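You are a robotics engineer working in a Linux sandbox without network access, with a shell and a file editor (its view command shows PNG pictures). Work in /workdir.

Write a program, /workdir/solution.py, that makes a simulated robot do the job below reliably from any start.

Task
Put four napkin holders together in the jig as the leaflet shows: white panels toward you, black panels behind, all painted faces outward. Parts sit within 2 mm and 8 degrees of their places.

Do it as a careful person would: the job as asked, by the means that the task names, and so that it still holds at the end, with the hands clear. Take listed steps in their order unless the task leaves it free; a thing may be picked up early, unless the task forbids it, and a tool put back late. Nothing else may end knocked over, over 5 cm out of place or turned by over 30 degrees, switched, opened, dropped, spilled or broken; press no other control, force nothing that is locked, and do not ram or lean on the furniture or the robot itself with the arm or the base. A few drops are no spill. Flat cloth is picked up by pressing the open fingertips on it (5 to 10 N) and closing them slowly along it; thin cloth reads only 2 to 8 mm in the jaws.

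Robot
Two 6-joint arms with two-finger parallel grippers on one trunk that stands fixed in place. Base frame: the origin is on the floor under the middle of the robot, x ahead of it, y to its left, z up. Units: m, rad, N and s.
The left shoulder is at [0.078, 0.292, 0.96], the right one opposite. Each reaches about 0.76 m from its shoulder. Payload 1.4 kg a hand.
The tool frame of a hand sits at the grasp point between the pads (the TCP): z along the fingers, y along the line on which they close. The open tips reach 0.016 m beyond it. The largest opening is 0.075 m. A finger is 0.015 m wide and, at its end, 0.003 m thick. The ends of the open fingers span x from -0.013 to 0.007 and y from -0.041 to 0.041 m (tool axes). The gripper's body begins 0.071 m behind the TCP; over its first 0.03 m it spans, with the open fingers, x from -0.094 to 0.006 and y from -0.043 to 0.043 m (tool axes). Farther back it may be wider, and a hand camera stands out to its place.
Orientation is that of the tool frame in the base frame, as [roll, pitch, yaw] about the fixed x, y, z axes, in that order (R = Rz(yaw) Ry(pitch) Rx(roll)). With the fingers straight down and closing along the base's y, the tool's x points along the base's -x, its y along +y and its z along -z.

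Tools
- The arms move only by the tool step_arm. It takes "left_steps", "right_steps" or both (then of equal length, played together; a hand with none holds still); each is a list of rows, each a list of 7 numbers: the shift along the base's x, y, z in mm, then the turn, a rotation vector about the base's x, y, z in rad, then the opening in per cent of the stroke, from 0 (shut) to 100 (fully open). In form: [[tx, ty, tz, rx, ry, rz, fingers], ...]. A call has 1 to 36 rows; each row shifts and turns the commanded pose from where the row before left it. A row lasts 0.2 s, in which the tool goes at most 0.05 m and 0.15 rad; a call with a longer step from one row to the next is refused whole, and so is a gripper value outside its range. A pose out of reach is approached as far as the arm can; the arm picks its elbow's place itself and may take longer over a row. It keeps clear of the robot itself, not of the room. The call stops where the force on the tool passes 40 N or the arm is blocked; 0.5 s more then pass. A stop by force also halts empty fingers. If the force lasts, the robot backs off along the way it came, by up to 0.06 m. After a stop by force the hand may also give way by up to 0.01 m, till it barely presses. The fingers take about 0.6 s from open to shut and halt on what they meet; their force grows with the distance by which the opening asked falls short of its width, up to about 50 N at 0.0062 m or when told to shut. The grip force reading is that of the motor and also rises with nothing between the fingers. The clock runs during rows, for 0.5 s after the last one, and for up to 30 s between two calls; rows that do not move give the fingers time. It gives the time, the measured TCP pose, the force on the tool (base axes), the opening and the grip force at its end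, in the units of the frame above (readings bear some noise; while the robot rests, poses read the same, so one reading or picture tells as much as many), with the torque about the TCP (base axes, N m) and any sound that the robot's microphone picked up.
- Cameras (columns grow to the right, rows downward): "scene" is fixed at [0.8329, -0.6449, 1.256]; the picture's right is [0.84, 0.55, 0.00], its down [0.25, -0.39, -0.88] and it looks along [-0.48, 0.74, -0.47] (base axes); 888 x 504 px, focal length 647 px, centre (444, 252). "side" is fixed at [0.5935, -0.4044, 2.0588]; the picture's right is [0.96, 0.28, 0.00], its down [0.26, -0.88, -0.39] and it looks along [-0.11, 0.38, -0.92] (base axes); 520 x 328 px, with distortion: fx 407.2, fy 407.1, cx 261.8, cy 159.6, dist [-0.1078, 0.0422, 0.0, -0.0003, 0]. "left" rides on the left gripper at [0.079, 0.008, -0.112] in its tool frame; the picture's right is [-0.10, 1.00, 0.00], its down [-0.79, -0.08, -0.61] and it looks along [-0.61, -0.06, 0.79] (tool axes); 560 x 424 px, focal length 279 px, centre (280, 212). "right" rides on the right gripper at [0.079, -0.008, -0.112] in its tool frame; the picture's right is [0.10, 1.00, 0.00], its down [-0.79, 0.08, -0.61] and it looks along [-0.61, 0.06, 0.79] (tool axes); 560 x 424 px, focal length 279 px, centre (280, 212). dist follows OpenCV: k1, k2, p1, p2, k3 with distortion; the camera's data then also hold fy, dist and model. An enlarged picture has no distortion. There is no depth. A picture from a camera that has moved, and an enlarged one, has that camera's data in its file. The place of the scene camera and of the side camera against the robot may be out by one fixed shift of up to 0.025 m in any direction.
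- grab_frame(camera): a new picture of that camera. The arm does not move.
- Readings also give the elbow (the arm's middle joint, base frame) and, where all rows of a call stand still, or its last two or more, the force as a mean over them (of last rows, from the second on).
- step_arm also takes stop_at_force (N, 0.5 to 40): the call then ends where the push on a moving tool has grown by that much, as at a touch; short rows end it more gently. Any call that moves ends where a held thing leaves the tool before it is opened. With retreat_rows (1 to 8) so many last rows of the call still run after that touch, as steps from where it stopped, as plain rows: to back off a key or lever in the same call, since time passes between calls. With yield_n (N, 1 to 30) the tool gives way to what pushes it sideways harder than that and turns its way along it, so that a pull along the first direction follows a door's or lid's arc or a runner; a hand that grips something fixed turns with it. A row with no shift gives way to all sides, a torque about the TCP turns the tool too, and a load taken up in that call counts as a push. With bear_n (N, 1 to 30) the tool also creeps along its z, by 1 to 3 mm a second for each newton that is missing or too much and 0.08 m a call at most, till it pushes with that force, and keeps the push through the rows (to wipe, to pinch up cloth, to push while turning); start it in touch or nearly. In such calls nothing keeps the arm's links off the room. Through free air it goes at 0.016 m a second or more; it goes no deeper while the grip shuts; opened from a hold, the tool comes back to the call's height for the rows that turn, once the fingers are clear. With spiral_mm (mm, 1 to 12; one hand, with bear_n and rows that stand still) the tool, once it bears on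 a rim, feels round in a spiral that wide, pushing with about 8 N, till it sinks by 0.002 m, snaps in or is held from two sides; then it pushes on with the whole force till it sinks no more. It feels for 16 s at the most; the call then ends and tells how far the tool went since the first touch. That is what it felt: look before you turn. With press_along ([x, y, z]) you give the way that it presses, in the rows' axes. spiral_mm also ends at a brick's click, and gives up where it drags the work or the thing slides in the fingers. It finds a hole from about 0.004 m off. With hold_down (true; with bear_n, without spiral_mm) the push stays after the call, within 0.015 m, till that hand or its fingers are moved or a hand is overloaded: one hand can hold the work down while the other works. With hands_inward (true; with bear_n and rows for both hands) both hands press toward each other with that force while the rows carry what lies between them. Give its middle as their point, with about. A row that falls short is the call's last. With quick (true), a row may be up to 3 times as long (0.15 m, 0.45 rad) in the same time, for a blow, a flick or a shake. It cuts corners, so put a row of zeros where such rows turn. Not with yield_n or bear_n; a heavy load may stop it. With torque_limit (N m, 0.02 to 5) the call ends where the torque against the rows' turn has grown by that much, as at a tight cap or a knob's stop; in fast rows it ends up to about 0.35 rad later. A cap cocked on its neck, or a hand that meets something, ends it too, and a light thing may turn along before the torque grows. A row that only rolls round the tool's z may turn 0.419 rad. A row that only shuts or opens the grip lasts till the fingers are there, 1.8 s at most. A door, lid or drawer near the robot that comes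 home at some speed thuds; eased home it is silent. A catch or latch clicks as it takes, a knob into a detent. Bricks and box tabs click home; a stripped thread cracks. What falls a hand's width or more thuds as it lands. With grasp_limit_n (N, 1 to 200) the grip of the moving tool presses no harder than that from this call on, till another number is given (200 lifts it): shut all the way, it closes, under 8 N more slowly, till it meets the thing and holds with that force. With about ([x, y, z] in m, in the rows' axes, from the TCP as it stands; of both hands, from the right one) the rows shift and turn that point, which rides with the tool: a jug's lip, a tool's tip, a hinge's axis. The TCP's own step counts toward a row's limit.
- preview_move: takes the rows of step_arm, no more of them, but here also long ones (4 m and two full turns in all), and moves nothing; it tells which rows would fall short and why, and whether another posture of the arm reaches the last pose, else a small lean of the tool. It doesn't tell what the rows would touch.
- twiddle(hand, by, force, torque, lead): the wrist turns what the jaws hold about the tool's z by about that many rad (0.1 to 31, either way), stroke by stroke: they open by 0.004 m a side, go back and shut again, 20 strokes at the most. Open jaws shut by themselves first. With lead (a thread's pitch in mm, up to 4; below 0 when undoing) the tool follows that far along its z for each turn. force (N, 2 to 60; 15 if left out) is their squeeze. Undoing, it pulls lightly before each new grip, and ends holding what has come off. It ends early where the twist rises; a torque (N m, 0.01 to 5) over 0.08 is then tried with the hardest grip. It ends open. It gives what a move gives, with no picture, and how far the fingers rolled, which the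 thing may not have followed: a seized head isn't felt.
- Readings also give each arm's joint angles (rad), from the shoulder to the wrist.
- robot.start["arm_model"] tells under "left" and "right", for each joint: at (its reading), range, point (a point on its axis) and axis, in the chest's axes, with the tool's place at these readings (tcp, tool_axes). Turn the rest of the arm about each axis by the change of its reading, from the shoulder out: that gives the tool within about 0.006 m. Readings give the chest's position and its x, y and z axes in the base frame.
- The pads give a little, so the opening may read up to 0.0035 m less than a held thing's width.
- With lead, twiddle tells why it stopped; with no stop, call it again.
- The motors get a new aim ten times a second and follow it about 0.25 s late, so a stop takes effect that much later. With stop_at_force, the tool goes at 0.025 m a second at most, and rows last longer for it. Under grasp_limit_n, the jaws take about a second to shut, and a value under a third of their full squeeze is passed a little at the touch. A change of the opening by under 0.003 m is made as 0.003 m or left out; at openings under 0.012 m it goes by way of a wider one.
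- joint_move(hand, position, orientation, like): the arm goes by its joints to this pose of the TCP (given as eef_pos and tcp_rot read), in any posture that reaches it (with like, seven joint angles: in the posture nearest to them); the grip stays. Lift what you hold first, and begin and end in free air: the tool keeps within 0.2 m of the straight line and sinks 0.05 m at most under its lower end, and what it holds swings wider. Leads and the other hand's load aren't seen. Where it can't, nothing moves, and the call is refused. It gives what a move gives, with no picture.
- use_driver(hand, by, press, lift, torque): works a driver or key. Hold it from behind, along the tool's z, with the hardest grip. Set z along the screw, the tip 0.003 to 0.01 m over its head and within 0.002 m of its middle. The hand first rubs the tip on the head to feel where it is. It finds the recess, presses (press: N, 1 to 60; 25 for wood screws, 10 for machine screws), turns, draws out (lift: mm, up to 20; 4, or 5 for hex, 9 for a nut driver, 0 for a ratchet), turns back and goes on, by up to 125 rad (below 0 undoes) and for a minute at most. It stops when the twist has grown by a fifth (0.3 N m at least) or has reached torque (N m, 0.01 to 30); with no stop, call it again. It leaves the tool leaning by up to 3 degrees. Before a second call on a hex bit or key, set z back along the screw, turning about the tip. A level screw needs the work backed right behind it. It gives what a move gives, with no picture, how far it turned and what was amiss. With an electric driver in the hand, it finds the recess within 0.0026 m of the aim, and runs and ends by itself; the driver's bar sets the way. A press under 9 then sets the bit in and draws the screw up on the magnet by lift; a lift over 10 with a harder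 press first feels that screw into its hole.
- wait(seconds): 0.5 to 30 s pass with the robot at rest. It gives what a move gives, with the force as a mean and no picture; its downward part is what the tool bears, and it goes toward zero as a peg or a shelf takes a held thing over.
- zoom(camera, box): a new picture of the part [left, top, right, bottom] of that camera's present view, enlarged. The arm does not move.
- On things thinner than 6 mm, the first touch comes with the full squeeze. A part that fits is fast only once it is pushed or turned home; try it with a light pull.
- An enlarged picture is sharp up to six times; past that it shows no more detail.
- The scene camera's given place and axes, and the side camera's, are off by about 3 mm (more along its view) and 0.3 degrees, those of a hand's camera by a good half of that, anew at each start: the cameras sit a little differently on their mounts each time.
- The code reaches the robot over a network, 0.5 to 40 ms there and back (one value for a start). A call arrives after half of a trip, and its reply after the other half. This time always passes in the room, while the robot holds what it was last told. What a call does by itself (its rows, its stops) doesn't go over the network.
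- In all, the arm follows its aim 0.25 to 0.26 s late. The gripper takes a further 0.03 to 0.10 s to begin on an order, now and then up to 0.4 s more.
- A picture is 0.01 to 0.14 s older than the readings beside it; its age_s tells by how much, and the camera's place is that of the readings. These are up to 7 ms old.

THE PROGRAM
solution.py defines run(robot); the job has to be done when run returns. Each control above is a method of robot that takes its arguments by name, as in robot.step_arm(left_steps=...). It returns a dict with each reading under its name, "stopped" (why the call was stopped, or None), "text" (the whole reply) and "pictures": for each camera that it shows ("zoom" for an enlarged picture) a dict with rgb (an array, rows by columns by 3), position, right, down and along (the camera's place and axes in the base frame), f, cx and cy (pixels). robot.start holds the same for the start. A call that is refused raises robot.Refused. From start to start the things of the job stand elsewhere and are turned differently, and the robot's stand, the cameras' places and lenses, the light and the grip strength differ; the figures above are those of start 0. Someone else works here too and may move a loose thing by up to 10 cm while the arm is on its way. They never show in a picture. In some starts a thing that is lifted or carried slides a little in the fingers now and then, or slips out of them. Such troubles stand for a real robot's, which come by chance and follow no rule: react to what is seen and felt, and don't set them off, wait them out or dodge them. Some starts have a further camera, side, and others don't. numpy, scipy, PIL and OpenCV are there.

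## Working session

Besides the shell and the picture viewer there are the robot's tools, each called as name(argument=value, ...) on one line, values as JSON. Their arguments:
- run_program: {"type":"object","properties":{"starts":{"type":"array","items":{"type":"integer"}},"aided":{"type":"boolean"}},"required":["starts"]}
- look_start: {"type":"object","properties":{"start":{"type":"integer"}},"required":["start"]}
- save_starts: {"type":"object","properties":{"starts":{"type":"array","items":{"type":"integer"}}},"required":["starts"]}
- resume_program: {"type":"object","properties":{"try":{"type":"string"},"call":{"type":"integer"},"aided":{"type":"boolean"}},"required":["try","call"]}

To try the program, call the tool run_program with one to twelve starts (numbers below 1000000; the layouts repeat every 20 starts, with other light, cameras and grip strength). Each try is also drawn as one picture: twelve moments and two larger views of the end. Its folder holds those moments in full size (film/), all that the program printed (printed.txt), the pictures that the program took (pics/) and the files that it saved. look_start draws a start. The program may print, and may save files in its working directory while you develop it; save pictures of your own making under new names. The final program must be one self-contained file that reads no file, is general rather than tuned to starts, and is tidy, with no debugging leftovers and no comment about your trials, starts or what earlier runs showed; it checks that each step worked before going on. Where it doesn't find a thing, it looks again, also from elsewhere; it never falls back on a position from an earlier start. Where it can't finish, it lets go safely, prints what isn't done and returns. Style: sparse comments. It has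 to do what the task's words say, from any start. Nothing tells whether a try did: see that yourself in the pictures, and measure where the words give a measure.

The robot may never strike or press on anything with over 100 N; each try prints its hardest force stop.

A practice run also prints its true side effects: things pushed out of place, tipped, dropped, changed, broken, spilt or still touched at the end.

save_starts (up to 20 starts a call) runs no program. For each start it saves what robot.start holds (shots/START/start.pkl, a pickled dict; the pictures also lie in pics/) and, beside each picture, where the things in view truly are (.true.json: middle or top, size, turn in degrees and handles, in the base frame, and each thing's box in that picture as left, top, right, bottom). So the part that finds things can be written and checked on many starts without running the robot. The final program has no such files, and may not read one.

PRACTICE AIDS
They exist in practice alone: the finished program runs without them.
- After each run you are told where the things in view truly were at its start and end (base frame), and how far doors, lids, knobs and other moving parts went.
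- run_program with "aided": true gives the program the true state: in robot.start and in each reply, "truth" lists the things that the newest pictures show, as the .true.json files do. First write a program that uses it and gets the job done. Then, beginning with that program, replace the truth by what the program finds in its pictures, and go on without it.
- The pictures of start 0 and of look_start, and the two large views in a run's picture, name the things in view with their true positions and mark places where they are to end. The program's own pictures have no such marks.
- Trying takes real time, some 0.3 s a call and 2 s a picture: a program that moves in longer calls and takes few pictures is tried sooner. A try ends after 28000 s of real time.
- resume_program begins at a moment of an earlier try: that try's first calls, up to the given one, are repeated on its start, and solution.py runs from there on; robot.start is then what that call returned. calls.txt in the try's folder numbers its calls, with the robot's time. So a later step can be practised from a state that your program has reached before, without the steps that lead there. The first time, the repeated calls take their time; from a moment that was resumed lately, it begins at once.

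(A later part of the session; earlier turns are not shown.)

```bash
cd /workdir && cat parts/a_head.py parts/b_shapes.py parts/c_vision.py
```

```text
"""Assemble four napkin holders in their jig.

Everything is planned in the station frame: origin on the table under the jig's middle,
x along the panels, y away from the robot, z up.
"""
import contextlib
import functools
import itertools
import math

import cv2
import numpy as np
from scipy.ndimage import gaussian_filter1d, maximum_filter, maximum_filter1d, minimum_filter, uniform_filter
from scipy.sparse.csgraph import dijkstra
from scipy.spatial import ConvexHull
from scipy.spatial.transform import Rotation

MM = 0.001
DEG = math.pi / 180
inv = np.linalg.inv
norm = np.linalg.norm
random = np.random.default_rng(0)


class Setback(Exception):
    """A step did not work out."""


# ---------------------------------------------------------------- poses

def pose(position=(0, 0, 0), turn=(0, 0, 0)):
    T = np.eye(4)
    T[:3, :3] = Rotation.from_rotvec(turn).as_matrix()
    T[:3, 3] = position
    return T


def shift(x=0.0, y=0.0, z=0.0):
    T = np.zeros(np.broadcast(x, y, z).shape + (4, 4)) + np.eye(4)
    T[..., 0, 3], T[..., 1, 3], T[..., 2, 3] = x, y, z
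    return T


def rot(axis, angle):
    i, j = {"x": (1, 2), "y": (2, 0), "z": (0, 1)}[axis]
    T = np.zeros(np.shape(angle) + (4, 4)) + np.eye(4)
    T[..., i, i] = T[..., j, j] = np.cos(angle)
    T[..., j, i], T[..., i, j] = np.sin(angle), -np.sin(angle)
    return T


def carry(T, points):
    if T.ndim == 2:
        return np.asarray(points) @ T[:3, :3].T + T[:3, 3]
    return np.asarray(points) @ T[:, :3, :3].transpose(0, 2, 1) + T[:, None, :3, 3]


def nudged(T, step):
    """T shifted by step[:3] and turned about its own origin by step[3:], in the outer axes."""
    out = pose(T[:3, 3] + step[:3], step[3:])
    out[:3, :3] = out[:3, :3] @ T[:3, :3]
    return out


def gap(A, B):
    """The step that nudges A into B."""
    return np.r_[B[:3, 3] - A[:3, 3], Rotation.from_matrix(B[:3, :3] @ A[:3, :3].T).as_rotvec()]


def amiss(A, B):
    """One length for how far two poses differ."""
    step = gap(A, B)
    return norm(step[:3]) + 0.04 * norm(step[3:])


def spread(shift_mm, turn_deg, frame=np.eye(4)):
    """Covariance of a nudge, from standard deviations along the frame's axes."""
    sigma = np.r_[np.ones(3) * shift_mm * MM, np.ones(3) * turn_deg * DEG]
    axes = np.kron(np.eye(2), frame[:3, :3])
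    return axes @ np.diag(sigma ** 2) @ axes.T


def grid(*ticks):
    """All combinations of the ticks, one array for each."""
    return np.array(np.meshgrid(*ticks, indexing="ij"), float).reshape(len(ticks), -1)

# ---------------------------------------------------------------- shapes

TABLE_HEIGHT, TABLE_EDGE, TABLE_END = 0.74, -0.195, 0.52
# Colours as they look on a face that is turned up; upright faces are shaded.
GREEN, GREY, CHAR = (92, 142, 102), (112, 112, 117), (30, 27, 24)
WOOD, HOLLOW, RIM = (226, 186, 108), (192, 152, 86), (46, 36, 28)
WHITE, SLOT, PAPER, METAL = (235, 230, 215), (45, 40, 32), (255, 255, 250), (62, 62, 62)
PAINT = {"base": WHITE, "white": (238, 238, 230), "black": (72, 72, 72)}
SHADE = np.float32([0.735, 0.7, 0.63])


class Solid:
    """A convex solid: corners, face planes with their colours, and edges (corner, corner, face, face)."""

    def __init__(self, corners, normals, colours, edges=()):
        self.corners, self.normals, self.offsets = corners, normals, (normals @ corners.T).max(1)
        self.colours, self.edges = np.float32(colours), np.array(edges, int)
        self.low, self.high = corners.min(0), corners.max(0)
        self.marking = (self.high - self.low).min() < 0.1 * MM


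class Body:
    def __init__(self, solids, T=None, rides=False):
        self.solids, self.T, self.rides = solids, np.eye(4) if T is None else T, rides
        self.corners = np.vstack([solid.corners for solid in solids])


def prism(ring, low, high, top, side, bottom=None, frame=np.eye(4), top_ring=None):
    """A solid over an anticlockwise outline, in millimetres."""
    n = len(ring)
    lower, upper = np.c_[ring, np.full(n, low)], np.c_[top_ring or ring, np.full(n, high)]
    run = np.roll(lower, -1, axis=0) - lower
    outward = np.cross(run, upper - lower)
    outward = outward / norm(outward, axis=1)[:, None]
    normals = np.vstack([outward, [0, 0, -1], [0, 0, 1]]) @ frame[:3, :3].T
    edges = []
    for i in np.flatnonzero(norm(run, axis=1) > 2.8):
        j = (i + 1) % n
        edges.append((n + i, n + j, i, n + 1))
        if high - low > 0.5 and not top_ring:
            edges.append((i, j, i, n))
        if high - low > 0.5 and outward[i] @ outward[i - 1] < 0.5:
            edges.append((i, n + i, i, (i - 1) % n))
    return Solid(carry(frame, np.vstack([lower, upper]) * MM), normals, [side] * n + [bottom or side, top], edges)


def oblong(x0, x1, y0, y1, radii=(0, 0, 0, 0)):
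    ring = []
    for k, (x, y) in enumerate([(x1, y1), (x0, y1), (x0, y0), (x1, y0)]):
        r, diagonal = radii[k], (k + 0.5) * math.pi / 2
        cx, cy = x - r * np.sign(math.cos(diagonal)), y - r * np.sign(math.sin(diagonal))
        turns = (k + np.linspace(0, 1, 6 if r else 1)) * math.pi / 2
        ring += [(cx + r * math.cos(a), cy + r * math.sin(a)) for a in turns]
    return ring


def mirrors(ring):
    """An outline and its mirror images in both axes."""
    return [[(sx * x, sy * y) for x, y in ring][::sx * sy] for sx in (1, -1) for sy in (1, -1)]


def hull(*boxes):
    """The convex hull of boxes, each given by its x, y and z values in millimetres."""
    corners = np.vstack([grid(*box).T for box in boxes]) * MM
    shell = ConvexHull(corners)
    normals = np.unique(shell.equations[:, :3].round(6), axis=0)
    return Solid(corners[shell.vertices], normals, [METAL] * len(normals))


def moved(solid, T):
    return Solid(carry(T, solid.corners), solid.normals @ T[:3, :3].T, solid.colours, solid.edges)


def skin(solid, spacing):
    """Points along the edges and face diagonals of a solid."""
    faces = ConvexHull(solid.corners).simplices
    pairs = {tuple(sorted(pair)) for face in faces for pair in itertools.combinations(face, 2)}
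    lines = [np.linspace(*solid.corners[[a, b]], 2 + int(norm(solid.corners[a] - solid.corners[b]) / spacing))[1:-1]
             for a, b in sorted(pairs)]
    return np.vstack([solid.corners] + lines)


def station_solids():
    solids = [prism(oblong(-135, 135, -95, 95, [7] * 4), 0, 12.2, HOLLOW, CHAR)]
    rims = [oblong(-13.5, 13.5, -95, 95), oblong(-47, 47, -20.5, 20.5), *mirrors(oblong(-47, 47, 71.5, 95))[:2],
            *mirrors(oblong(81, 135, 71.5, 95, (7, 0, 0, 0))), *mirrors(oblong(81, 135, -20.5, 20.5))[::2],
            *mirrors(oblong(114.5, 135, -71.5, 71.5))[::2]]
    solids += [prism(ring, 12.2, 16, WOOD, CHAR) for ring in rims]
    solids += [prism(ring, 0, 18.9, GREY, CHAR) for ring in mirrors(oblong(167.5, 292.5, -90, 90, [5] * 4))[::2]]
    solids += [prism(ring, 18.9, 18.92, SLOT, SLOT) for y in (24, 72)
               for ring in mirrors(oblong(179, 281, y - 1.6, y + 1.6))]
    solids += [prism(ring, 0, 3, GREY, CHAR) for ring in mirrors(oblong(330, 420, -85, 85, [3] * 4))[::2]]
    solids += [prism(ring, 3, 14.9, GREY, CHAR) for x in (332, 412) for ring in mirrors(oblong(x, x + 6, -83, 83))[::2]]
    return solids


def base_solids():
    """Origin in the middle of the painted top."""
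    slots = [prism(ring, z, z + 0.02, SLOT, SLOT, frame=frame) for z, frame in ((0, np.eye(4)), (5.1, rot("x", math.pi)))
             for ring in mirrors(oblong(18.85, 37.15, 18.5, 21.5))]
    return [prism(oblong(-50, 50, -25.1, 25.1), -5.1, 0, WHITE, CHAR, WOOD)] + slots


def panel_solids(colour):
    """Origin in the middle of the lower edge, painted face towards -y."""
    upright = rot("x", 90 * DEG)
    tabs = [prism(oblong(x - 9, x + 9, -5.1, 0), -1.45, 1.45, WOOD, WOOD, WOOD, upright) for x in (-28, 28)]
    return [prism(oblong(-50, 50, 0, 68.9, (8, 8, 0, 0)), -1.45, 1.45, PAINT[colour], RIM, WOOD, upright)] + tabs


def leaflet_solids(half_width=210):
    """Origin in the middle of the front foot."""
    sideways = rot("z", 90 * DEG) @ rot("x", 90 * DEG)
    wedge = prism([(0, 0), (193, 0), (134, 265)], -half_width, half_width, GREEN, PAPER, GREEN, sideways)
    wedge.edges = wedge.edges[np.any(wedge.edges[:, 2:] == 2, axis=1)]
    return [wedge]


def fingertip_solids(opening):
    half = opening / MM / 2 + 0.2
    roots, ends = oblong(-23, 6, half + 0.2, half + 6.3), oblong(-5.3, 5.6, half, half + 3.1)
    return [prism(root, -4, 16, METAL, METAL, top_ring=end) for root, end in zip(mirrors(roots)[:2], mirrors(ends))]


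@functools.cache
def finger_solids(opening):
    solids = []
    for side in (1, -1):
        tip, neck, waist, heel, plate = ((xs, side * (opening / MM / 2 + np.array([0, thick])), zs) for xs, thick, zs in [
            ((-6.5, 5.6), 3.2, 16), ((-27, 6.5), 8, -6), ((-47, 7), 24, -24), ((-60, 7), 34, -36),
            ((-93, 7), 34, (-42, -60))])
        solids += [hull(tip, neck), hull(neck, waist), hull(waist, heel, plate)]
    return solids


SHAPES = {"base": base_solids(), "white": panel_solids("white"), "black": panel_solids("black")}
SKINS = {kind: np.vstack([skin(solid, 25 * MM) for solid in solids if not solid.marking]) for kind, solids in SHAPES.items()}
# The middles of the painted and the raw face, z outward.
FACES = {"base": [np.eye(4), shift(z=-0.0055) @ rot("x", math.pi)],
         "white": [shift(0, side * 0.00145, 0.0345) @ rot("x", -side * 90 * DEG) for side in (-1, 1)]}
FACES["black"] = FACES["white"]
PALM = [hull(((-95, 7), (-44, 44), (-60, -101))), hull(((-80, -8), (-36, 36), (-101, -166))),
        hull(((76, 106), (-22, 22), (-112, -144))), hull(((-8, 80), (-16, 16), (-118, -140)))]
LINKS = [hull(((-35, 35), (-48, 48), (-40, 298))),
         hull(((-35, 35), (-40, 40), (-35, 35)), (-85, (-30, 30), (-10, 40)), ((-32, 32), (-36, 36), (220, 284))),
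         hull(((-32, 32), (-40, 40), (-106, -42)), ((-90, 34), (-34, 34), (-32, 32)))]
TRUNK = [hull(((-100, 153), (-390, 390), (-125, -41))), hull(((-35, 35), (-35, 35), (-41, 900))),
         hull(((-90, 90), (-90, 90), (-900, -125))), *(hull(((-5, 125), (y - 65, y + 65), (-41, 45))) for y in (-300, 300))]


def clearance(points, margins, bodies, enough=20 * MM):
    """For each row of points, the least room to the table and the bodies beyond the points' margins."""
    flat, need = points.reshape(-1, 3), np.broadcast_to(margins, points.shape[:2]).ravel()
    room = np.minimum(flat[:, 2] - need, enough)
    x, y, z = np.ascontiguousarray(flat.T)
    reach = np.max(margins) + enough
    for body in bodies:
        corners = carry(body.T, body.corners)
        low, high = corners.min(0) - reach, corners.max(0) + reach
        near = np.flatnonzero((z < high[2]) & (x > low[0]) & (x < high[0]) & (y > low[1]) & (y < high[1]) & (z > low[2]))
        local = carry(inv(body.T), flat[near])
        for solid in body.solids:
            if len(near) and not solid.marking:
                beyond = np.maximum(np.maximum(solid.low - local, local - solid.high), 0)
                outside = np.sqrt(np.einsum("nk,nk->n", beyond, beyond))
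                close = np.flatnonzero(outside < reach)
                distance = (local[close] @ solid.normals.T - solid.offsets).max(1)
                distance = np.where(outside[close] > 0, np.maximum(distance, outside[close]), distance)
                room[near[close]] = np.minimum(room[near[close]], distance - need[near[close]])
    return room.reshape(points.shape[:2]).min(1)

# ---------------------------------------------------------------- fitting shapes to pictures

HUES = np.float32(2.2 * np.eye(3) - 0.5)


class View:
    """A picture, its lens and the camera's pose."""

    def __init__(self, picture):
        self.rgb = np.ascontiguousarray(picture["rgb"][..., :3], np.float32)
        self.size = np.array(self.rgb.shape[1::-1])
        self.f = picture["f"]
        self.centre = np.array([picture["cx"], picture["cy"]]) - 0.5
        axes = np.array([picture[k] for k in ("right", "down", "along")]).T
        self.stated = pose(picture["position"], Rotation.from_matrix(axes).as_rotvec())
        self.T = self.stated
        self.covers = []

    def project(self, points):
        local = (np.asarray(points) - self.T[:3, 3]) @ self.T[:3, :3]
        depth = local[..., 2]
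        return self.centre + self.f * local[..., :2] / np.maximum(depth, 1e-3)[..., None], depth

    def rays(self, pixels):
        flat = (pixels - self.centre) / self.f
        return flat @ self.T[:3, :2].T + self.T[:3, 2]

    def box(self, points, least=100):
        """The part of the picture, in its own proportions, that holds these points."""
        pixels = np.clip(self.project(points)[0], 0, self.size)
        extent = self.size * np.clip((np.ptp(pixels, axis=0) / self.size).max() * 1.15, least / self.size[0], 1)
        corner = np.clip((pixels.min(0) + pixels.max(0) - extent) / 2, 0, self.size - extent)
        return np.r_[corner, corner + extent]

    def holds(self, pixels, margin=0):
        return np.all((pixels >= margin) & (pixels <= self.size - 1 - margin), axis=-1)

    def sample(self, pixels, blur=0.0):
        image = cv2.GaussianBlur(self.rgb, (0, 0), blur) if blur else self.rgb
        return cv2.remap(image, pixels.astype(np.float32), None, cv2.INTER_LINEAR, borderMode=cv2.BORDER_REPLICATE)

    def cast(self, pixels, bodies):
        """Depth, colour and index of the body that each pixel meets first."""
        flat = pixels.reshape(-1, 2)
        rays = self.rays(flat)
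        depth = np.where(rays[:, 2] < 0, self.T[2, 3] / np.maximum(-rays[:, 2], 1e-9), 1e9)
        colour = np.tile(np.float32(GREEN), (len(flat), 1))
        owner = np.full(len(flat), -1)
        for index, body in enumerate(bodies):
            eye = carry(inv(body.T), self.T[:3, 3])
            for solid in body.solids:
                corners, ahead = self.project(carry(body.T, solid.corners))
                if ahead.max() <= 0:
                    continue
                near = np.arange(len(flat))
                if ahead.min() > 1e-3:
                    low, high = corners.min(0), corners.max(0)
                    if np.any(high < -50) or np.any(low > self.size + 50):
                        continue
                    x, y = flat.T
                    near = np.flatnonzero((x >= low[0]) & (x <= high[0]) & (y >= low[1]) & (y <= high[1]))
                normals = body.T[:3, :3] @ solid.normals.T
                slope = rays[near] @ normals
                reach = (solid.offsets - solid.normals @ eye) / np.where(slope == 0, 1e-12, slope)
                entry = np.where(slope < 0, reach, -np.inf)
                first = entry.max(1)
                hit = (first > 0) & (first < depth[near]) & (first <= np.where(slope >= 0, reach, np.inf).min(1))
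                depth[near[hit]] = first[hit]
                light = SHADE + (1 - SHADE) * np.maximum(normals[2, :, None], 0)
                colour[near[hit]] = (light * solid.colours)[entry[hit].argmax(1)]
                owner[near[hit]] = index
        shape = pixels.shape[:-1]
        return depth.reshape(shape), colour.reshape(*shape, 3), owner.reshape(shape)

    def overshoots(self, pixels, depth):
        """Whether pixels that see this deep look past the table."""
        x, y, _ = np.moveaxis(self.T[:3, 3] + depth[..., None] * self.rays(pixels), -1, 0)
        return (y < TABLE_EDGE - 0.02) | (y > 0.35) | (abs(x) > TABLE_END + 0.1)

    def shows(self, points, bodies, slack=1 * MM):
        pixels, depth = self.project(points)
        free = self.cast(pixels, bodies + self.covers)[0] > depth - slack
        return free & self.holds(pixels) & (depth > 0.02)


def outline(view, body, spacing):
    """Points on the edges of a body that face the camera, and the edges' directions."""
    points, tangents = [np.zeros((0, 3))], [np.zeros((0, 3))]
    eye = carry(inv(body.T), view.T[:3, 3])
    for solid in body.solids:
        if not len(solid.edges):
            continue
        facing = solid.normals @ eye > solid.offsets
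        edges = solid.edges[facing[solid.edges[:, 2]] | facing[solid.edges[:, 3]]]
        corners = carry(body.T, solid.corners)
        pixels, depth = view.project(corners)
        for a, b in edges[:, :2]:
            length = min(norm(pixels[a] - pixels[b]), 3000)
            if max(depth[a], depth[b]) > 0.02 and length > 7:
                count = max(1, round(length / spacing))
                share = (np.arange(count) + 0.5) / count
                points.append(corners[a] + share[:, None] * (corners[b] - corners[a]))
                tangents.append(np.tile(corners[b] - corners[a], (count, 1)))
    return np.vstack(points), np.vstack(tangents)


class Edges:
    """Visible edge points of some bodies, with how well the picture matches at each sideways slip."""

    def __init__(self, view, targets, scene, reach, spacing=9):
        self.view = view
        step = max(0.5, reach / 20)
        found = [outline(view, body, spacing) for body in targets]
        points, tangents = (np.vstack(part) for part in zip(*found))
        seen = view.shows(points, scene, 0.4 * MM) & view.holds(view.project(points)[0], 5)
        points, tangents = points[seen], tangents[seen]
        pixels = view.project(points)[0]
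        along = view.project(points + 1e-4 * tangents / norm(tangents, axis=1)[:, None])[0] - pixels
        along /= norm(along, axis=1)[:, None] + 1e-12
        across = along[:, ::-1] * [1, -1]

        window = np.hanning(18)[1:-1]
        line = pixels[:, None] + across[:, None] * (np.arange(-8, 9) * step)[:, None]
        depth, colour, owner = view.cast(line, scene + view.covers)
        expected = np.diff(gaussian_filter1d(colour @ HUES, 1.6, axis=1, mode="nearest"), axis=1)
        power = np.einsum("nkc,k->n", expected ** 2, window)
        keep = (power > 150) & np.all(owner < len(scene), axis=1)
        self.points, self.pixels, self.across = points[keep], pixels[keep], across[keep]
        # White on white may show no edge at all, and what lies beyond the table may have any colour.
        self.pale = colour.min((1, 2))[keep] > 120
        self.remote = view.overshoots(line, depth).any(1)[keep]

        count = int(np.ceil(reach / step))
        self.step, self.slips = step, np.arange(-count, count + 1) * step
        self.match = self.strength = np.zeros((0, len(self.slips)))
        if not keep.any():
            return
        line = self.pixels[:, None] + self.across[:, None] * (np.arange(-8 - count, 9 + count) * step)[:, None]
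        sideways = along[keep][:, None] * 2
        profile = view.sample(np.vstack([line - sideways, line, line + sideways]), 1.2 * step)
        profile = np.diff(profile.reshape(3, *line.shape[:2], 3).mean(0) @ HUES, axis=1)
        frames = np.lib.stride_tricks.sliding_window_view(profile, 16, axis=1)
        unit = expected[keep] * window[:, None] / np.sqrt(power[keep])[:, None, None]
        self.strength = np.einsum("nsck,nkc->ns", frames, unit)
        energy = np.einsum("nsck,k->ns", frames ** 2, window)
        self.match = self.strength / np.sqrt(energy + 12 + 0.02 * power[keep, None])

    def jacobian(self, pivot):
        """Sideways slip of each point, in pixels, for a nudge about the pivot."""
        view = self.view
        depth = view.project(self.points)[1]
        axial = np.einsum("nk,nk->n", self.across, self.pixels - view.centre)
        pull = (view.f * self.across @ view.T[:3, :2].T - axial[:, None] * view.T[:3, 2]) / depth[:, None]
        return np.hstack([pull, np.cross(self.points - pivot, pull)])

    def peaks(self):
        """The best slip of each point and its weight."""
        middle = self.strength[:, 1:-1]
        summit = (middle >= self.strength[:, :-2]) & (middle > self.strength[:, 2:])
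        merit = np.where(summit, self.match[:, 1:-1] - 0.2 * (self.slips[1:-1] / self.slips[-1]) ** 2, -1)
        best = merit.argmax(1) + 1
        rows = np.arange(len(best))
        low, top, high = (self.strength[rows, best + k] for k in (-1, 0, 1))
        fine = np.clip(0.5 * (high - low) / np.maximum(2 * top - low - high, 1e-9), -0.5, 0.5)
        weight = np.clip((self.match[rows, best] - 0.4) / 0.4, 0, 1) * summit[rows, best - 1]
        return self.slips[best] + fine * self.step, weight


def vote(sets, pivot, prior):
    """The nudge within the prior that most edge points agree on."""
    root = np.linalg.cholesky(prior + 1e-14 * np.eye(6))
    J = np.vstack([e.jacobian(pivot) / e.step for e in sets]) @ root
    table = np.vstack([np.clip(e.match, 0, None) ** 2 for e in sets])
    table = np.pad(table, ((0, 0), (1, 1)))
    pick = np.linspace(0, len(J) - 1, min(len(J), 300)).astype(int)
    J, table = np.float32(J[pick]), table[pick]
    _, gains, axes = np.linalg.svd(J / math.sqrt(len(J)), full_matrices=False)
    middles = np.arange(len(J)) * table.shape[1] + table.shape[1] // 2

    def best(tries, width, count):
        wide = np.float32(gaussian_filter1d(maximum_filter1d(table, width, axis=1), width / 3, axis=1))
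        slips = np.clip(np.rint(np.float32(tries) @ J.T), -(table.shape[1] // 2), table.shape[1] // 2)
        score = wide.ravel()[slips.astype(np.int32) + middles].mean(1) - 0.002 * (tries ** 2).sum(1)
        return tries[np.argsort(-score)[:count]]

    count = int(np.clip(40 * np.prod(np.maximum(gains, 1)), 1000, 20000))
    tries = best(random.normal(size=(count, 6)) * np.minimum(1.3, gains) @ axes, 5, 60)
    for width in (5, 5, 3, 3, 3, 3, 1, 1, 1):
        jitter = random.normal(size=(15 * len(tries), 6)) * np.minimum(0.7, 0.25 * (width + 0.5) / gains) @ axes
        tries = best(np.vstack([tries, np.repeat(tries, 15, axis=0) + jitter]), width, 20 + 8 * width)
    return root @ tries[0]


class Fit:
    """Outcome of a fit: how many of the visible edge points agree, how many plainly do not, and what they pin down."""

    def __init__(self, count=0, total=0, against=0, information=None):
        self.count, self.total, self.against, self.information = count, total, against, information
        self.share = count / max(total, 1)


def fit(views, targets, scene, mover, put, prior, spacing):
    """Align the targets' edges with the pictures by giving the mover, a body or a view, new poses through put."""
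    start, sense = mover.T, -1 if mover in views else 1
    sets = [Edges(view, targets, scene, 2, 2 * spacing) for view in views]
    J = np.vstack([e.jacobian(start[:3, 3]) for e in sets])
    if len(J) < 6:
        return Fit()
    doubt = np.percentile(np.sqrt(np.einsum("ni,ij,nj->n", J, prior, J)), 80)
    for scale in (1, 0.3):
        if doubt * scale > (1.5 if scale == 1 else 2.5):
            sets = [Edges(view, targets, scene, np.clip(3 * doubt * scale, 8, 70), 1.3 * spacing) for view in views]
            if sum(len(e.points) for e in sets) < 6:
                return Fit()
            put(nudged(mover.T, sense * vote(sets, mover.T[:3, 3], prior * scale ** 2)))
    stiffness = inv(prior)
    for reach in (8, 5, 3) if doubt > 6 else (5, 3):
        sets = [Edges(view, targets, scene, reach, spacing) for view in views]
        J = sense * np.vstack([e.jacobian(mover.T[:3, 3]) for e in sets])
        if len(J) < 6:
            return Fit()
        slip, merit = (np.concatenate(part) for part in zip(*(e.peaks() for e in sets)))
        step = np.zeros(6)
        for width in np.geomspace(reach / 2, 0.5, 8):
            weight = merit / (1 + ((slip - J @ step) / width) ** 2) ** 2
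            weight /= 0.5 ** 2 + weight.sum() * 0.06 ** 2
            information = J.T @ (J * weight[:, None])
            step = np.linalg.solve(information + stiffness, J.T @ (weight * slip) - stiffness @ gap(start, mover.T))
        put(nudged(mover.T, step))
    good = (abs(slip - J @ step) < np.maximum(1.0, 0.2 * MM * norm(J[:, :3], axis=1))) & (merit > 0.3)
    pale, remote = np.concatenate([e.pale for e in sets]), np.concatenate([e.remote for e in sets])
    return Fit(good.sum(), np.sum(good | ~pale), np.sum(~(good | pale | remote)), information)


def fit_body(views, body, scene, prior):
    scene = scene if body in scene else scene + [body]
    return fit(views, [body], scene, body, lambda T: setattr(body, "T", T), prior, 6)


def fit_camera(view, targets, scene, prior):
    """Correct the camera's pose. What rides with the camera goes along."""
    def put(T):
        for cover in view.covers:
            if cover.rides:
                cover.T = T @ inv(view.T) @ cover.T
        view.T = T

    return fit([view], targets, scene, view, put, prior, 9)
```

```bash
cd /workdir && dev/build.sh main_t && cat dev/main_t.py && cat parts/d_arm.py
```

```text
def run(robot):
    DUMP["fits"]=DUMPALL; ROBOT[0]=robot
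    t=time.process_time()
    job=restore(STATE) if STATE else Job(robot); cell=job.cell
    try:
        if not STATE: cell.survey()
        job.work()
        print("DONE")
    except Setback as e: print("GAVE UP",e)
    except Exception: traceback.print_exc()
    if cell.rig: job.leave()
    print("cpu %.0f"%(time.process_time()-t), "setbacks:", SETBACKS)
DUMPALL=True

# ---------------------------------------------------------------- the arms

SHOULDER, UPPER, FORE, LINK, FLANGE = 0.02, 0.264, 0.25224, 0.074, shift(0.044, 0, 0.1662)
# The elbow stays bent: stretched out, the arm reads its joints' friction as large forces.
LOWEST = np.array([-2.0, -1.45, 0.43, -1.22, -1.45, -1.99])
HIGHEST = np.array([2.0, 1.98, 2.72, 1.72, 1.45, 1.99])
LEVERS = np.array([0.5, 0.5, 0.4, 0.25, 0.2, 0.12])
STROKE = 0.075
TRANSIT = 12 * MM
PALM_SKIN = np.vstack([skin(solid, 30 * MM) for solid in PALM])
LINK_SKINS = [skin(solid, 60 * MM) for solid in LINKS]
FINGER_SKIN = np.vstack([skin(solid, step * MM) for solid, step in zip(finger_solids(0), (9, 16, 30))])


def forward(q):
    """Frames of upper arm, forearm, wrist and tool, from the arm's root."""
    swing, lift, elbow, pitch, yaw, roll = np.moveaxis(q, -1, 0)
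    upper = rot("z", swing) @ shift(SHOULDER) @ rot("y", lift)
    fore = upper @ shift(z=UPPER) @ rot("y", elbow)
    wrist = fore @ shift(z=FORE) @ rot("y", pitch) @ shift(z=LINK)
    return upper, fore, wrist, wrist @ rot("x", yaw) @ rot("z", roll) @ FLANGE


def inverse(T):
    """Joint angles for tool poses; out of reach the elbow comes out negative."""
    x, y, z = np.moveaxis((T @ inv(FLANGE))[..., :3, 3], -1, 0)
    swing = np.arctan2(y, x)
    M = rot("z", -swing) @ T
    tip = np.arctan2(M[..., 0, 2], M[..., 2, 2]) % (2 * math.pi)
    out, up = np.hypot(x, y) - SHOULDER - LINK * np.sin(tip), z - LINK * np.cos(tip)
    cosine = (out ** 2 + up ** 2 - UPPER ** 2 - FORE ** 2) / (2 * UPPER * FORE)
    elbow = np.arccos(np.clip(cosine, -1, 1)) + np.minimum(1 - cosine, 0)
    lift = np.arctan2(out, up) - np.arctan2(FORE * np.sin(elbow), UPPER + FORE * np.cos(elbow))
    yaw, roll = -np.arcsin(np.clip(M[..., 1, 2], -1, 1)), np.arctan2(M[..., 1, 0], M[..., 1, 1])
    return np.stack([swing, lift, elbow, tip - lift - elbow, yaw, roll], -1)


def leeway(q, stretch=False):
    """How far joint angles are from their nearest limit. For far things the elbow may stretch a little more."""
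    return np.minimum(q - LOWEST + [0, 0, 0.14 * stretch, 0, 0, 0], HIGHEST - q).min(-1)


def hand_skin(opening):
    """Points on a hand, and the room that each needs: least at the fingertips."""
    finger = FINGER_SKIN + [0, opening / 2, 0]
    points = np.vstack([finger, finger * [1, -1, 1], PALM_SKIN])
    return points, np.clip(0.09 * (15 * MM - points[:, 2]), 0, 8 * MM)


def damped(step):
    """A correction with its small parts cut down, since each move scatters by about as much."""
    return step * (1 - 0.45 * np.exp(-(step / np.repeat([2.5 * MM, 0.6 * DEG], 3)) ** 2))


class Rig:
    """Kalman filter for where the station stands and how each arm differs from its readings.

    Each arm has joint offsets, sag under its own weight, play that changes as it moves, and a tool offset.
    """
    PLAY = np.array([0.2, 0.15, 0.2, 0.25, 0.3, 0.3]) * DEG
    BACKLASH = np.array([0.15, 0.03, 0.03, 0.05, 0.3, 0.15]) * DEG

    def __init__(self, station, rough):
        arm = np.r_[[2.2 * DEG] * 6, [0.8 * DEG] * 3, self.PLAY, [1 * MM] * 3, [0.2 * DEG] * 3]
        self.station, self.state = station, np.zeros(48)
        place, turn = (25 * MM, 3 * DEG) if rough else (13 * MM, 0.5 * DEG)
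        self.cov = np.diag(np.r_[place, place, 2 * MM, 0.05 * DEG, 0.05 * DEG, turn, arm, arm] ** 2)

    def floor(self, state=None):
        """The robot's base frame, seen from the station."""
        return inv(nudged(self.station, (self.state if state is None else state)[:6]))

    @staticmethod
    def slant(q, own):
        lift, fore, tip = (np.sin(q[..., 1:k].sum(-1)) for k in (2, 3, 4))
        loads = np.stack([0.6 * lift + 0.4 * fore, fore, tip], -1)
        return own[:6] + own[9:15] + (loads * own[6:9]) @ np.eye(6)[1:4]

    def frames(self, arm, q, state=None):
        own = (self.state if state is None else state)[arm.block]
        root = self.floor(state) @ arm.root
        *links, tool = (root @ T for T in forward(q + self.slant(q, own)))
        return *links, tool @ pose(own[15:18], own[18:])

    def joints(self, arm, tool):
        own = self.state[arm.block]
        q = inverse(inv(self.floor() @ arm.root) @ tool @ inv(pose(own[15:18], own[18:])))
        return q - self.slant(q - self.slant(q, own), own)

    def moved(self, arm, change):
        play = np.arange(9, 15) + arm.block.start
        keep = np.ones(len(self.state))
        keep[play] = np.exp(-abs(change) / 0.4 - norm(change) / 2)
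        self.state *= keep
        self.cov *= np.outer(keep, keep)
        self.cov[play, play] += (1 - keep[play] ** 2) * self.PLAY ** 2 + np.minimum(abs(change), self.BACKLASH) ** 2

    def sensitivity(self, arm):
        """How the hand camera's pose depends on the state."""
        def camera(state):
            return self.frames(arm, arm.q, state)[-1] @ arm.mount

        H, plain = np.zeros((6, len(self.state))), camera(0 * self.state)
        for k in np.r_[:6, arm.block]:
            H[:, k] = gap(plain, camera(1e-5 * np.eye(len(self.state))[k])) / 1e-5
        return H

    def loosened(self, arm, angle):
        play, cov = np.arange(9, 15) + arm.block.start, self.cov.copy()
        cov[play, play] += angle ** 2
        return cov

    def absorb(self, arm, cov, H, camera, information):
        gain = cov @ H.T @ inv(np.eye(6) + information @ H @ cov @ H.T) @ information
        before = self.state
        for _ in range(4):
            self.state = before + gain @ (gap(arm.tool @ arm.mount, camera) + H @ (self.state - before))
        cov = cov - gain @ H @ cov
        self.cov = (cov + cov.T) / 2


class Arm:
    def __init__(self, cell, side):
        self.cell, self.robot, self.side = cell, cell.robot, side
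        sign = 1 if side == "left" else -1
        self.block = slice(6, 27) if side == "left" else slice(27, 48)
        self.root = cell.chest @ shift(0.06, 0.3 * sign)
        self.rest = np.array([0.35 * sign, -0.2, 1.5, 1.6, 0, 0])
        self.read(self.robot.start)
        self.lens = View(self.robot.start["pictures"][side])
        self.mount = inv(self.reading) @ self.lens.stated
        self.asked, self.calibrated = STROKE, False
        self.load = self.grasp = self.width = None
        self.barred = []

    def read(self, reply):
        turn = Rotation.from_euler("xyz", reply[self.side + "_tcp_rot"]).as_rotvec()
        self.reading = pose(reply[self.side + "_eef_pos"], turn)
        self.q = inverse(inv(self.root) @ self.reading)
        self.opening = reply[self.side + "_opening"]

    @property
    def tool(self):
        return self.cell.rig.frames(self, self.q)[-1]

    @property
    def cargo(self):
        return None if self.load is None else carry(inv(self.grasp), self.load.skin)

    def joints(self, tool):
        return self.cell.rig.joints(self, tool)

    def bodies(self, q=None):
        *links, tool = self.cell.rig.frames(self, self.q if q is None else q)
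        return [Body(finger_solids(round(self.opening, 3)) + PALM, tool)] + [Body([s], T) for s, T in zip(LINKS, links)]

    def room(self, q, bodies, opening=None, cargo=None):
        """Clearance of the arm at each of these joint angles. Cargo is points that ride with the tool."""
        *links, tool = self.cell.rig.frames(self, q)
        points, margins = hand_skin(self.opening if opening is None else opening)
        if cargo is not None:
            points, margins = np.vstack([points, cargo]), np.r_[margins, np.zeros(len(cargo))]
        limbs = np.hstack([carry(T, points) for T, points in zip(links[1:], LINK_SKINS[1:])])
        room = clearance(np.hstack([carry(tool, points), limbs]), np.r_[margins, [8 * MM] * limbs.shape[1]], bodies)
        for solid, T in zip(LINKS[:2], links):
            local = carry(inv(T) @ tool, points[points[:, 2] > -0.146][::2])
            room = np.minimum(room, 2 * TRANSIT + 4 * (local @ solid.normals.T - solid.offsets).max(2).min(1))
        for posture in self.barred:
            room = np.minimum(room, abs(q - posture) @ LEVERS - 0.04)
        return room

    # -- moving

    def step(self, rows, **options):
        rows = [[*map(float, row[:3] / MM), *map(float, row[3:]), 100 * (self.asked / STROKE)] for row in np.array(rows)]
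        for k in range(0, len(rows), 36):
            reply = self.robot.step_arm(**{self.side + "_steps": rows[k:k + 36]}, **options)
            self.cell.note(reply)
            if reply["stopped"]:
                return reply["stopped"]
        return None

    def grip(self, opening):
        before, self.asked = self.asked, min(opening, STROKE)
        if self.asked != before:
            self.step(np.zeros((3, 6)))

    def follow(self, tools, pace, **options):
        """Shift and turn the commanded pose as from each of these tool poses to the next."""
        q, rows = self.joints(np.array(tools)), []
        # At the end of its reach the arm keeps a bend, and gets time to settle.
        q += np.maximum(0.25 - q[:, 2:3], 0) * [0, -0.49, 1, -0.51, 0, 0]
        readings = self.root @ forward(q)[-1]
        for change in map(gap, readings, readings[1:]):
            count = 1 + int(max(norm(change[:3]) / pace, norm(change[3:]) / min(12 * pace, 0.08)))
            rows += [change / count] * count
        return self.step(rows + [np.zeros(6)] * (3 if q[-1, 2] < 0.55 else 0), **options)

    def move(self, goal, pace=15 * MM, **options):
        return self.follow([self.tool, goal], pace, **options)

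    def balk(self, q):
        """The arm does not get on towards these joint angles: back off, and shun that way for now."""
        ahead = (q - self.q) / (abs(q - self.q) @ LEVERS)
        self.barred.append(self.q + 0.04 * ahead)
        self.sweep(self.q - 0.02 * ahead)
        raise Setback(f"the {self.side} arm is held back")

    def steer(self, goal, look, near, tries=4, **options):
        """Move and look in turns till the tool is near its goal."""
        for _ in range(tries):
            start = self.tool
            aim = nudged(start, damped(gap(start, goal())))
            stopped = self.move(aim, **options)
            if not stopped and amiss(self.tool, aim) > max(12 * MM, 0.6 * amiss(start, aim)):
                self.balk(self.joints(aim))
            if look:
                look()
            if stopped or amiss(self.tool, goal()) < near:
                break

    def sweep(self, q):
        """Go straight in joint space, easing in and out."""
        change = q - self.q
        count = 2 + int(max(abs(change) @ LEVERS / 0.04, abs(change).sum() / 0.1))
        shares = np.linspace(0, 1, count + 1)
        shares -= 0.4 * np.sin(2 * math.pi * shares) / (2 * math.pi)
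        readings = self.root @ forward(self.q + shares[:, None] * change)[-1]
        return self.step(list(map(gap, readings, readings[1:])))

    def route(self, goal):
        """Joint angles to pass on a free way to the goal, or None."""
        cargo, bodies = self.cargo, self.cell.obstacles(self)
        ends = self.room(np.array([self.q, goal]), bodies, cargo=cargo)

        def free(a, b):
            line = np.linspace(a, b, 2 + int(abs(b - a) @ LEVERS / 0.015))
            need = np.full(len(line), TRANSIT)
            for q, room in zip((self.q, goal), ends):
                need = np.minimum(need, room - 1 * MM + 0.1 * abs(line - q) @ LEVERS)
            return np.all(self.room(line, bodies, cargo=cargo) >= need)

        if free(self.q, goal):
            return [goal]
        for scatter in (0.12, 0.3, 0.6):
            mix = np.clip(random.uniform(-0.3, 1.3, (200, 1)), 0, 1)
            vias = self.q + mix * (goal - self.q) + scatter * (random.normal(size=(200, 6)) - [0, 1, 0, 0, 0, 0])
            vias = vias[leeway(vias) > 0]
            nodes = np.vstack([self.q, goal, vias[self.room(vias, bodies, cargo=cargo) > 1.5 * TRANSIT][:50]])
            lengths = norm((nodes[:, None] - nodes) * LEVERS, axis=2) + 0.05
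            lengths[0, 1] = lengths[1, 0] = np.inf
            sound = set()
            for _ in range(120):
                before = dijkstra(lengths, indices=1, return_predecessors=True)[1]
                if before[0] < 0:
                    break
                way = [0]
                while way[-1] != 1:
                    way.append(before[way[-1]])
                for a, b in zip(way, way[1:]):
                    if (a, b) not in sound and not free(nodes[a], nodes[b]):
                        lengths[a, b] = lengths[b, a] = np.inf
                        break
                    sound.add((a, b))
                else:
                    return nodes[way[1:]]
        return None

    def travel(self, goal, way=None):
        way = self.route(goal) if way is None else way
        if way is None:
            raise Setback(f"no free way for the {self.side} arm")
        for q in way:
            stopped = self.sweep(q)
            if stopped:
                raise Setback(f"the {self.side} arm was stopped on its way: {stopped}")
            if amiss(self.tool, self.cell.rig.frames(self, q)[-1]) > 0.045:
                self.balk(q)
        if abs(goal - self.q) @ LEVERS > 8 * MM:
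            self.sweep(goal)

    def park(self):
        if abs(self.rest - self.q) @ LEVERS > 0.04:
            way = self.route(self.rest)
            if way is None:
                self.other.travel(self.other.rest)
            self.travel(self.rest, way)

    # -- looking

    def place_view(self, view):
        tool = self.tool
        view.T = tool @ self.mount
        view.covers = [Body(finger_solids(round(self.opening, 3)) + PALM[:1], tool, rides=True),
                       self.cell.trunk(), *self.other.bodies()]
        return view

    def shoot(self, box=None):
        return self.place_view(self.cell.shoot(self.side, box))

    def frame(self, points, least=100):
        self.lens.T = self.tool @ self.mount
        return self.lens.box(points, least)

    def calibrate(self):
        """Find the fingertips in the hand's own picture, and from them how the camera is mounted."""
        view = self.shoot([170, 120, 390, 280])
        view.covers = []
        tips = Body(fingertip_solids(self.opening), self.tool)
        result = fit_body([view], tips, self.cell.scene(), spread(2.2, 0.05))
        if result.share > 0.7 and result.count > 40:
            self.mount, self.calibrated = inv(tips.T) @ view.T, True
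            self.cell.rig.cov = self.cell.rig.loosened(self, 0.5 * DEG)

    def locate(self, box=None):
        """Take a picture and correct the arm's place by the station's edges in it."""
        cell, rig, view = self.cell, self.cell.rig, self.shoot(box)
        H = rig.sensitivity(self)
        for doubt in (0.03 * DEG, 0.7 * DEG, 1.5 * DEG):
            cov = rig.loosened(self, doubt)
            self.place_view(view).covers += [Body(arm.load.solids, arm.load.T, arm is self) for arm in cell.arms if arm.load]
            result = fit_camera(view, [cell.station], cell.scene(), H @ cov @ H.T + spread(0.3, 0.06))
            unsure = np.trace((H @ cov @ H.T)[:3, :3]) > (12 * MM) ** 2
            view.placed = result.share > 0.55 and result.count > (170 if unsure else 40)
            if view.placed:
                rig.absorb(self, cov, H, view.T, result.information)
                cell.sync()
            if view.placed or result.total < 80:
                break
        return self.place_view(view)

    def viewpoints(self, target, span=(0.18, 0.3), facing=(0, 0, 1), bodies=()):
        """Joint angles from which the camera has a clear sight of the target points, best first."""
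        count, middle, facing = 6000, np.mean(target, axis=0), facing / norm(facing)
        away = facing + random.normal(size=(count, 3)) * random.uniform(0.1, 0.8, (count, 1))
        away /= norm(away, axis=1)[:, None]
        distance = span[0] + (span[1] - span[0]) * random.exponential(0.6, count)
        eye = middle + away * distance[:, None]
        camera = shift(*eye.T) @ rot("z", np.arctan2(away[:, 1], away[:, 0])) @ rot("y", np.arccos(away[:, 2]) - math.pi)
        camera = camera @ rot("z", random.uniform(-math.pi, math.pi, count)) @ rot("x", -0.38)
        q = self.joints(camera @ inv(self.mount))
        cost = (2 * (1 - away @ facing) + 6 * np.maximum(distance - span[1], 0) + distance
                + 0.4 * abs(q - self.q) @ LEVERS + 0.1 * abs(q[:, 4]))
        order = [k for k in np.argsort(cost) if leeway(q[k]) > 0.05]
        obstacles = self.cell.obstacles(self) + list(bodies)
        for batch in np.array_split(order, len(order) // 100 + 1) if order else []:
            for k, room in zip(batch, self.room(q[batch], obstacles, cargo=self.cargo)):
                sight = np.linspace(eye[k], target, 40)[:-2].reshape(1, -1, 3)
                if room > 1.6 * TRANSIT and away[k] @ facing > 0.3 and clearance(sight, 0, obstacles, 1 * MM)[0] > 0:
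                    yield q[k]

    def face(self, target, **wishes):
        """Go where the target points are in sight, and look."""
        draws = itertools.chain.from_iterable(self.viewpoints(target, **wishes) for _ in range(6))
        for q in itertools.islice(draws, 5):
            way = self.route(q)
            if way is not None:
                self.travel(q, way)
                return self.locate()
        raise Setback(f"the {self.side} hand has no view of it")
```

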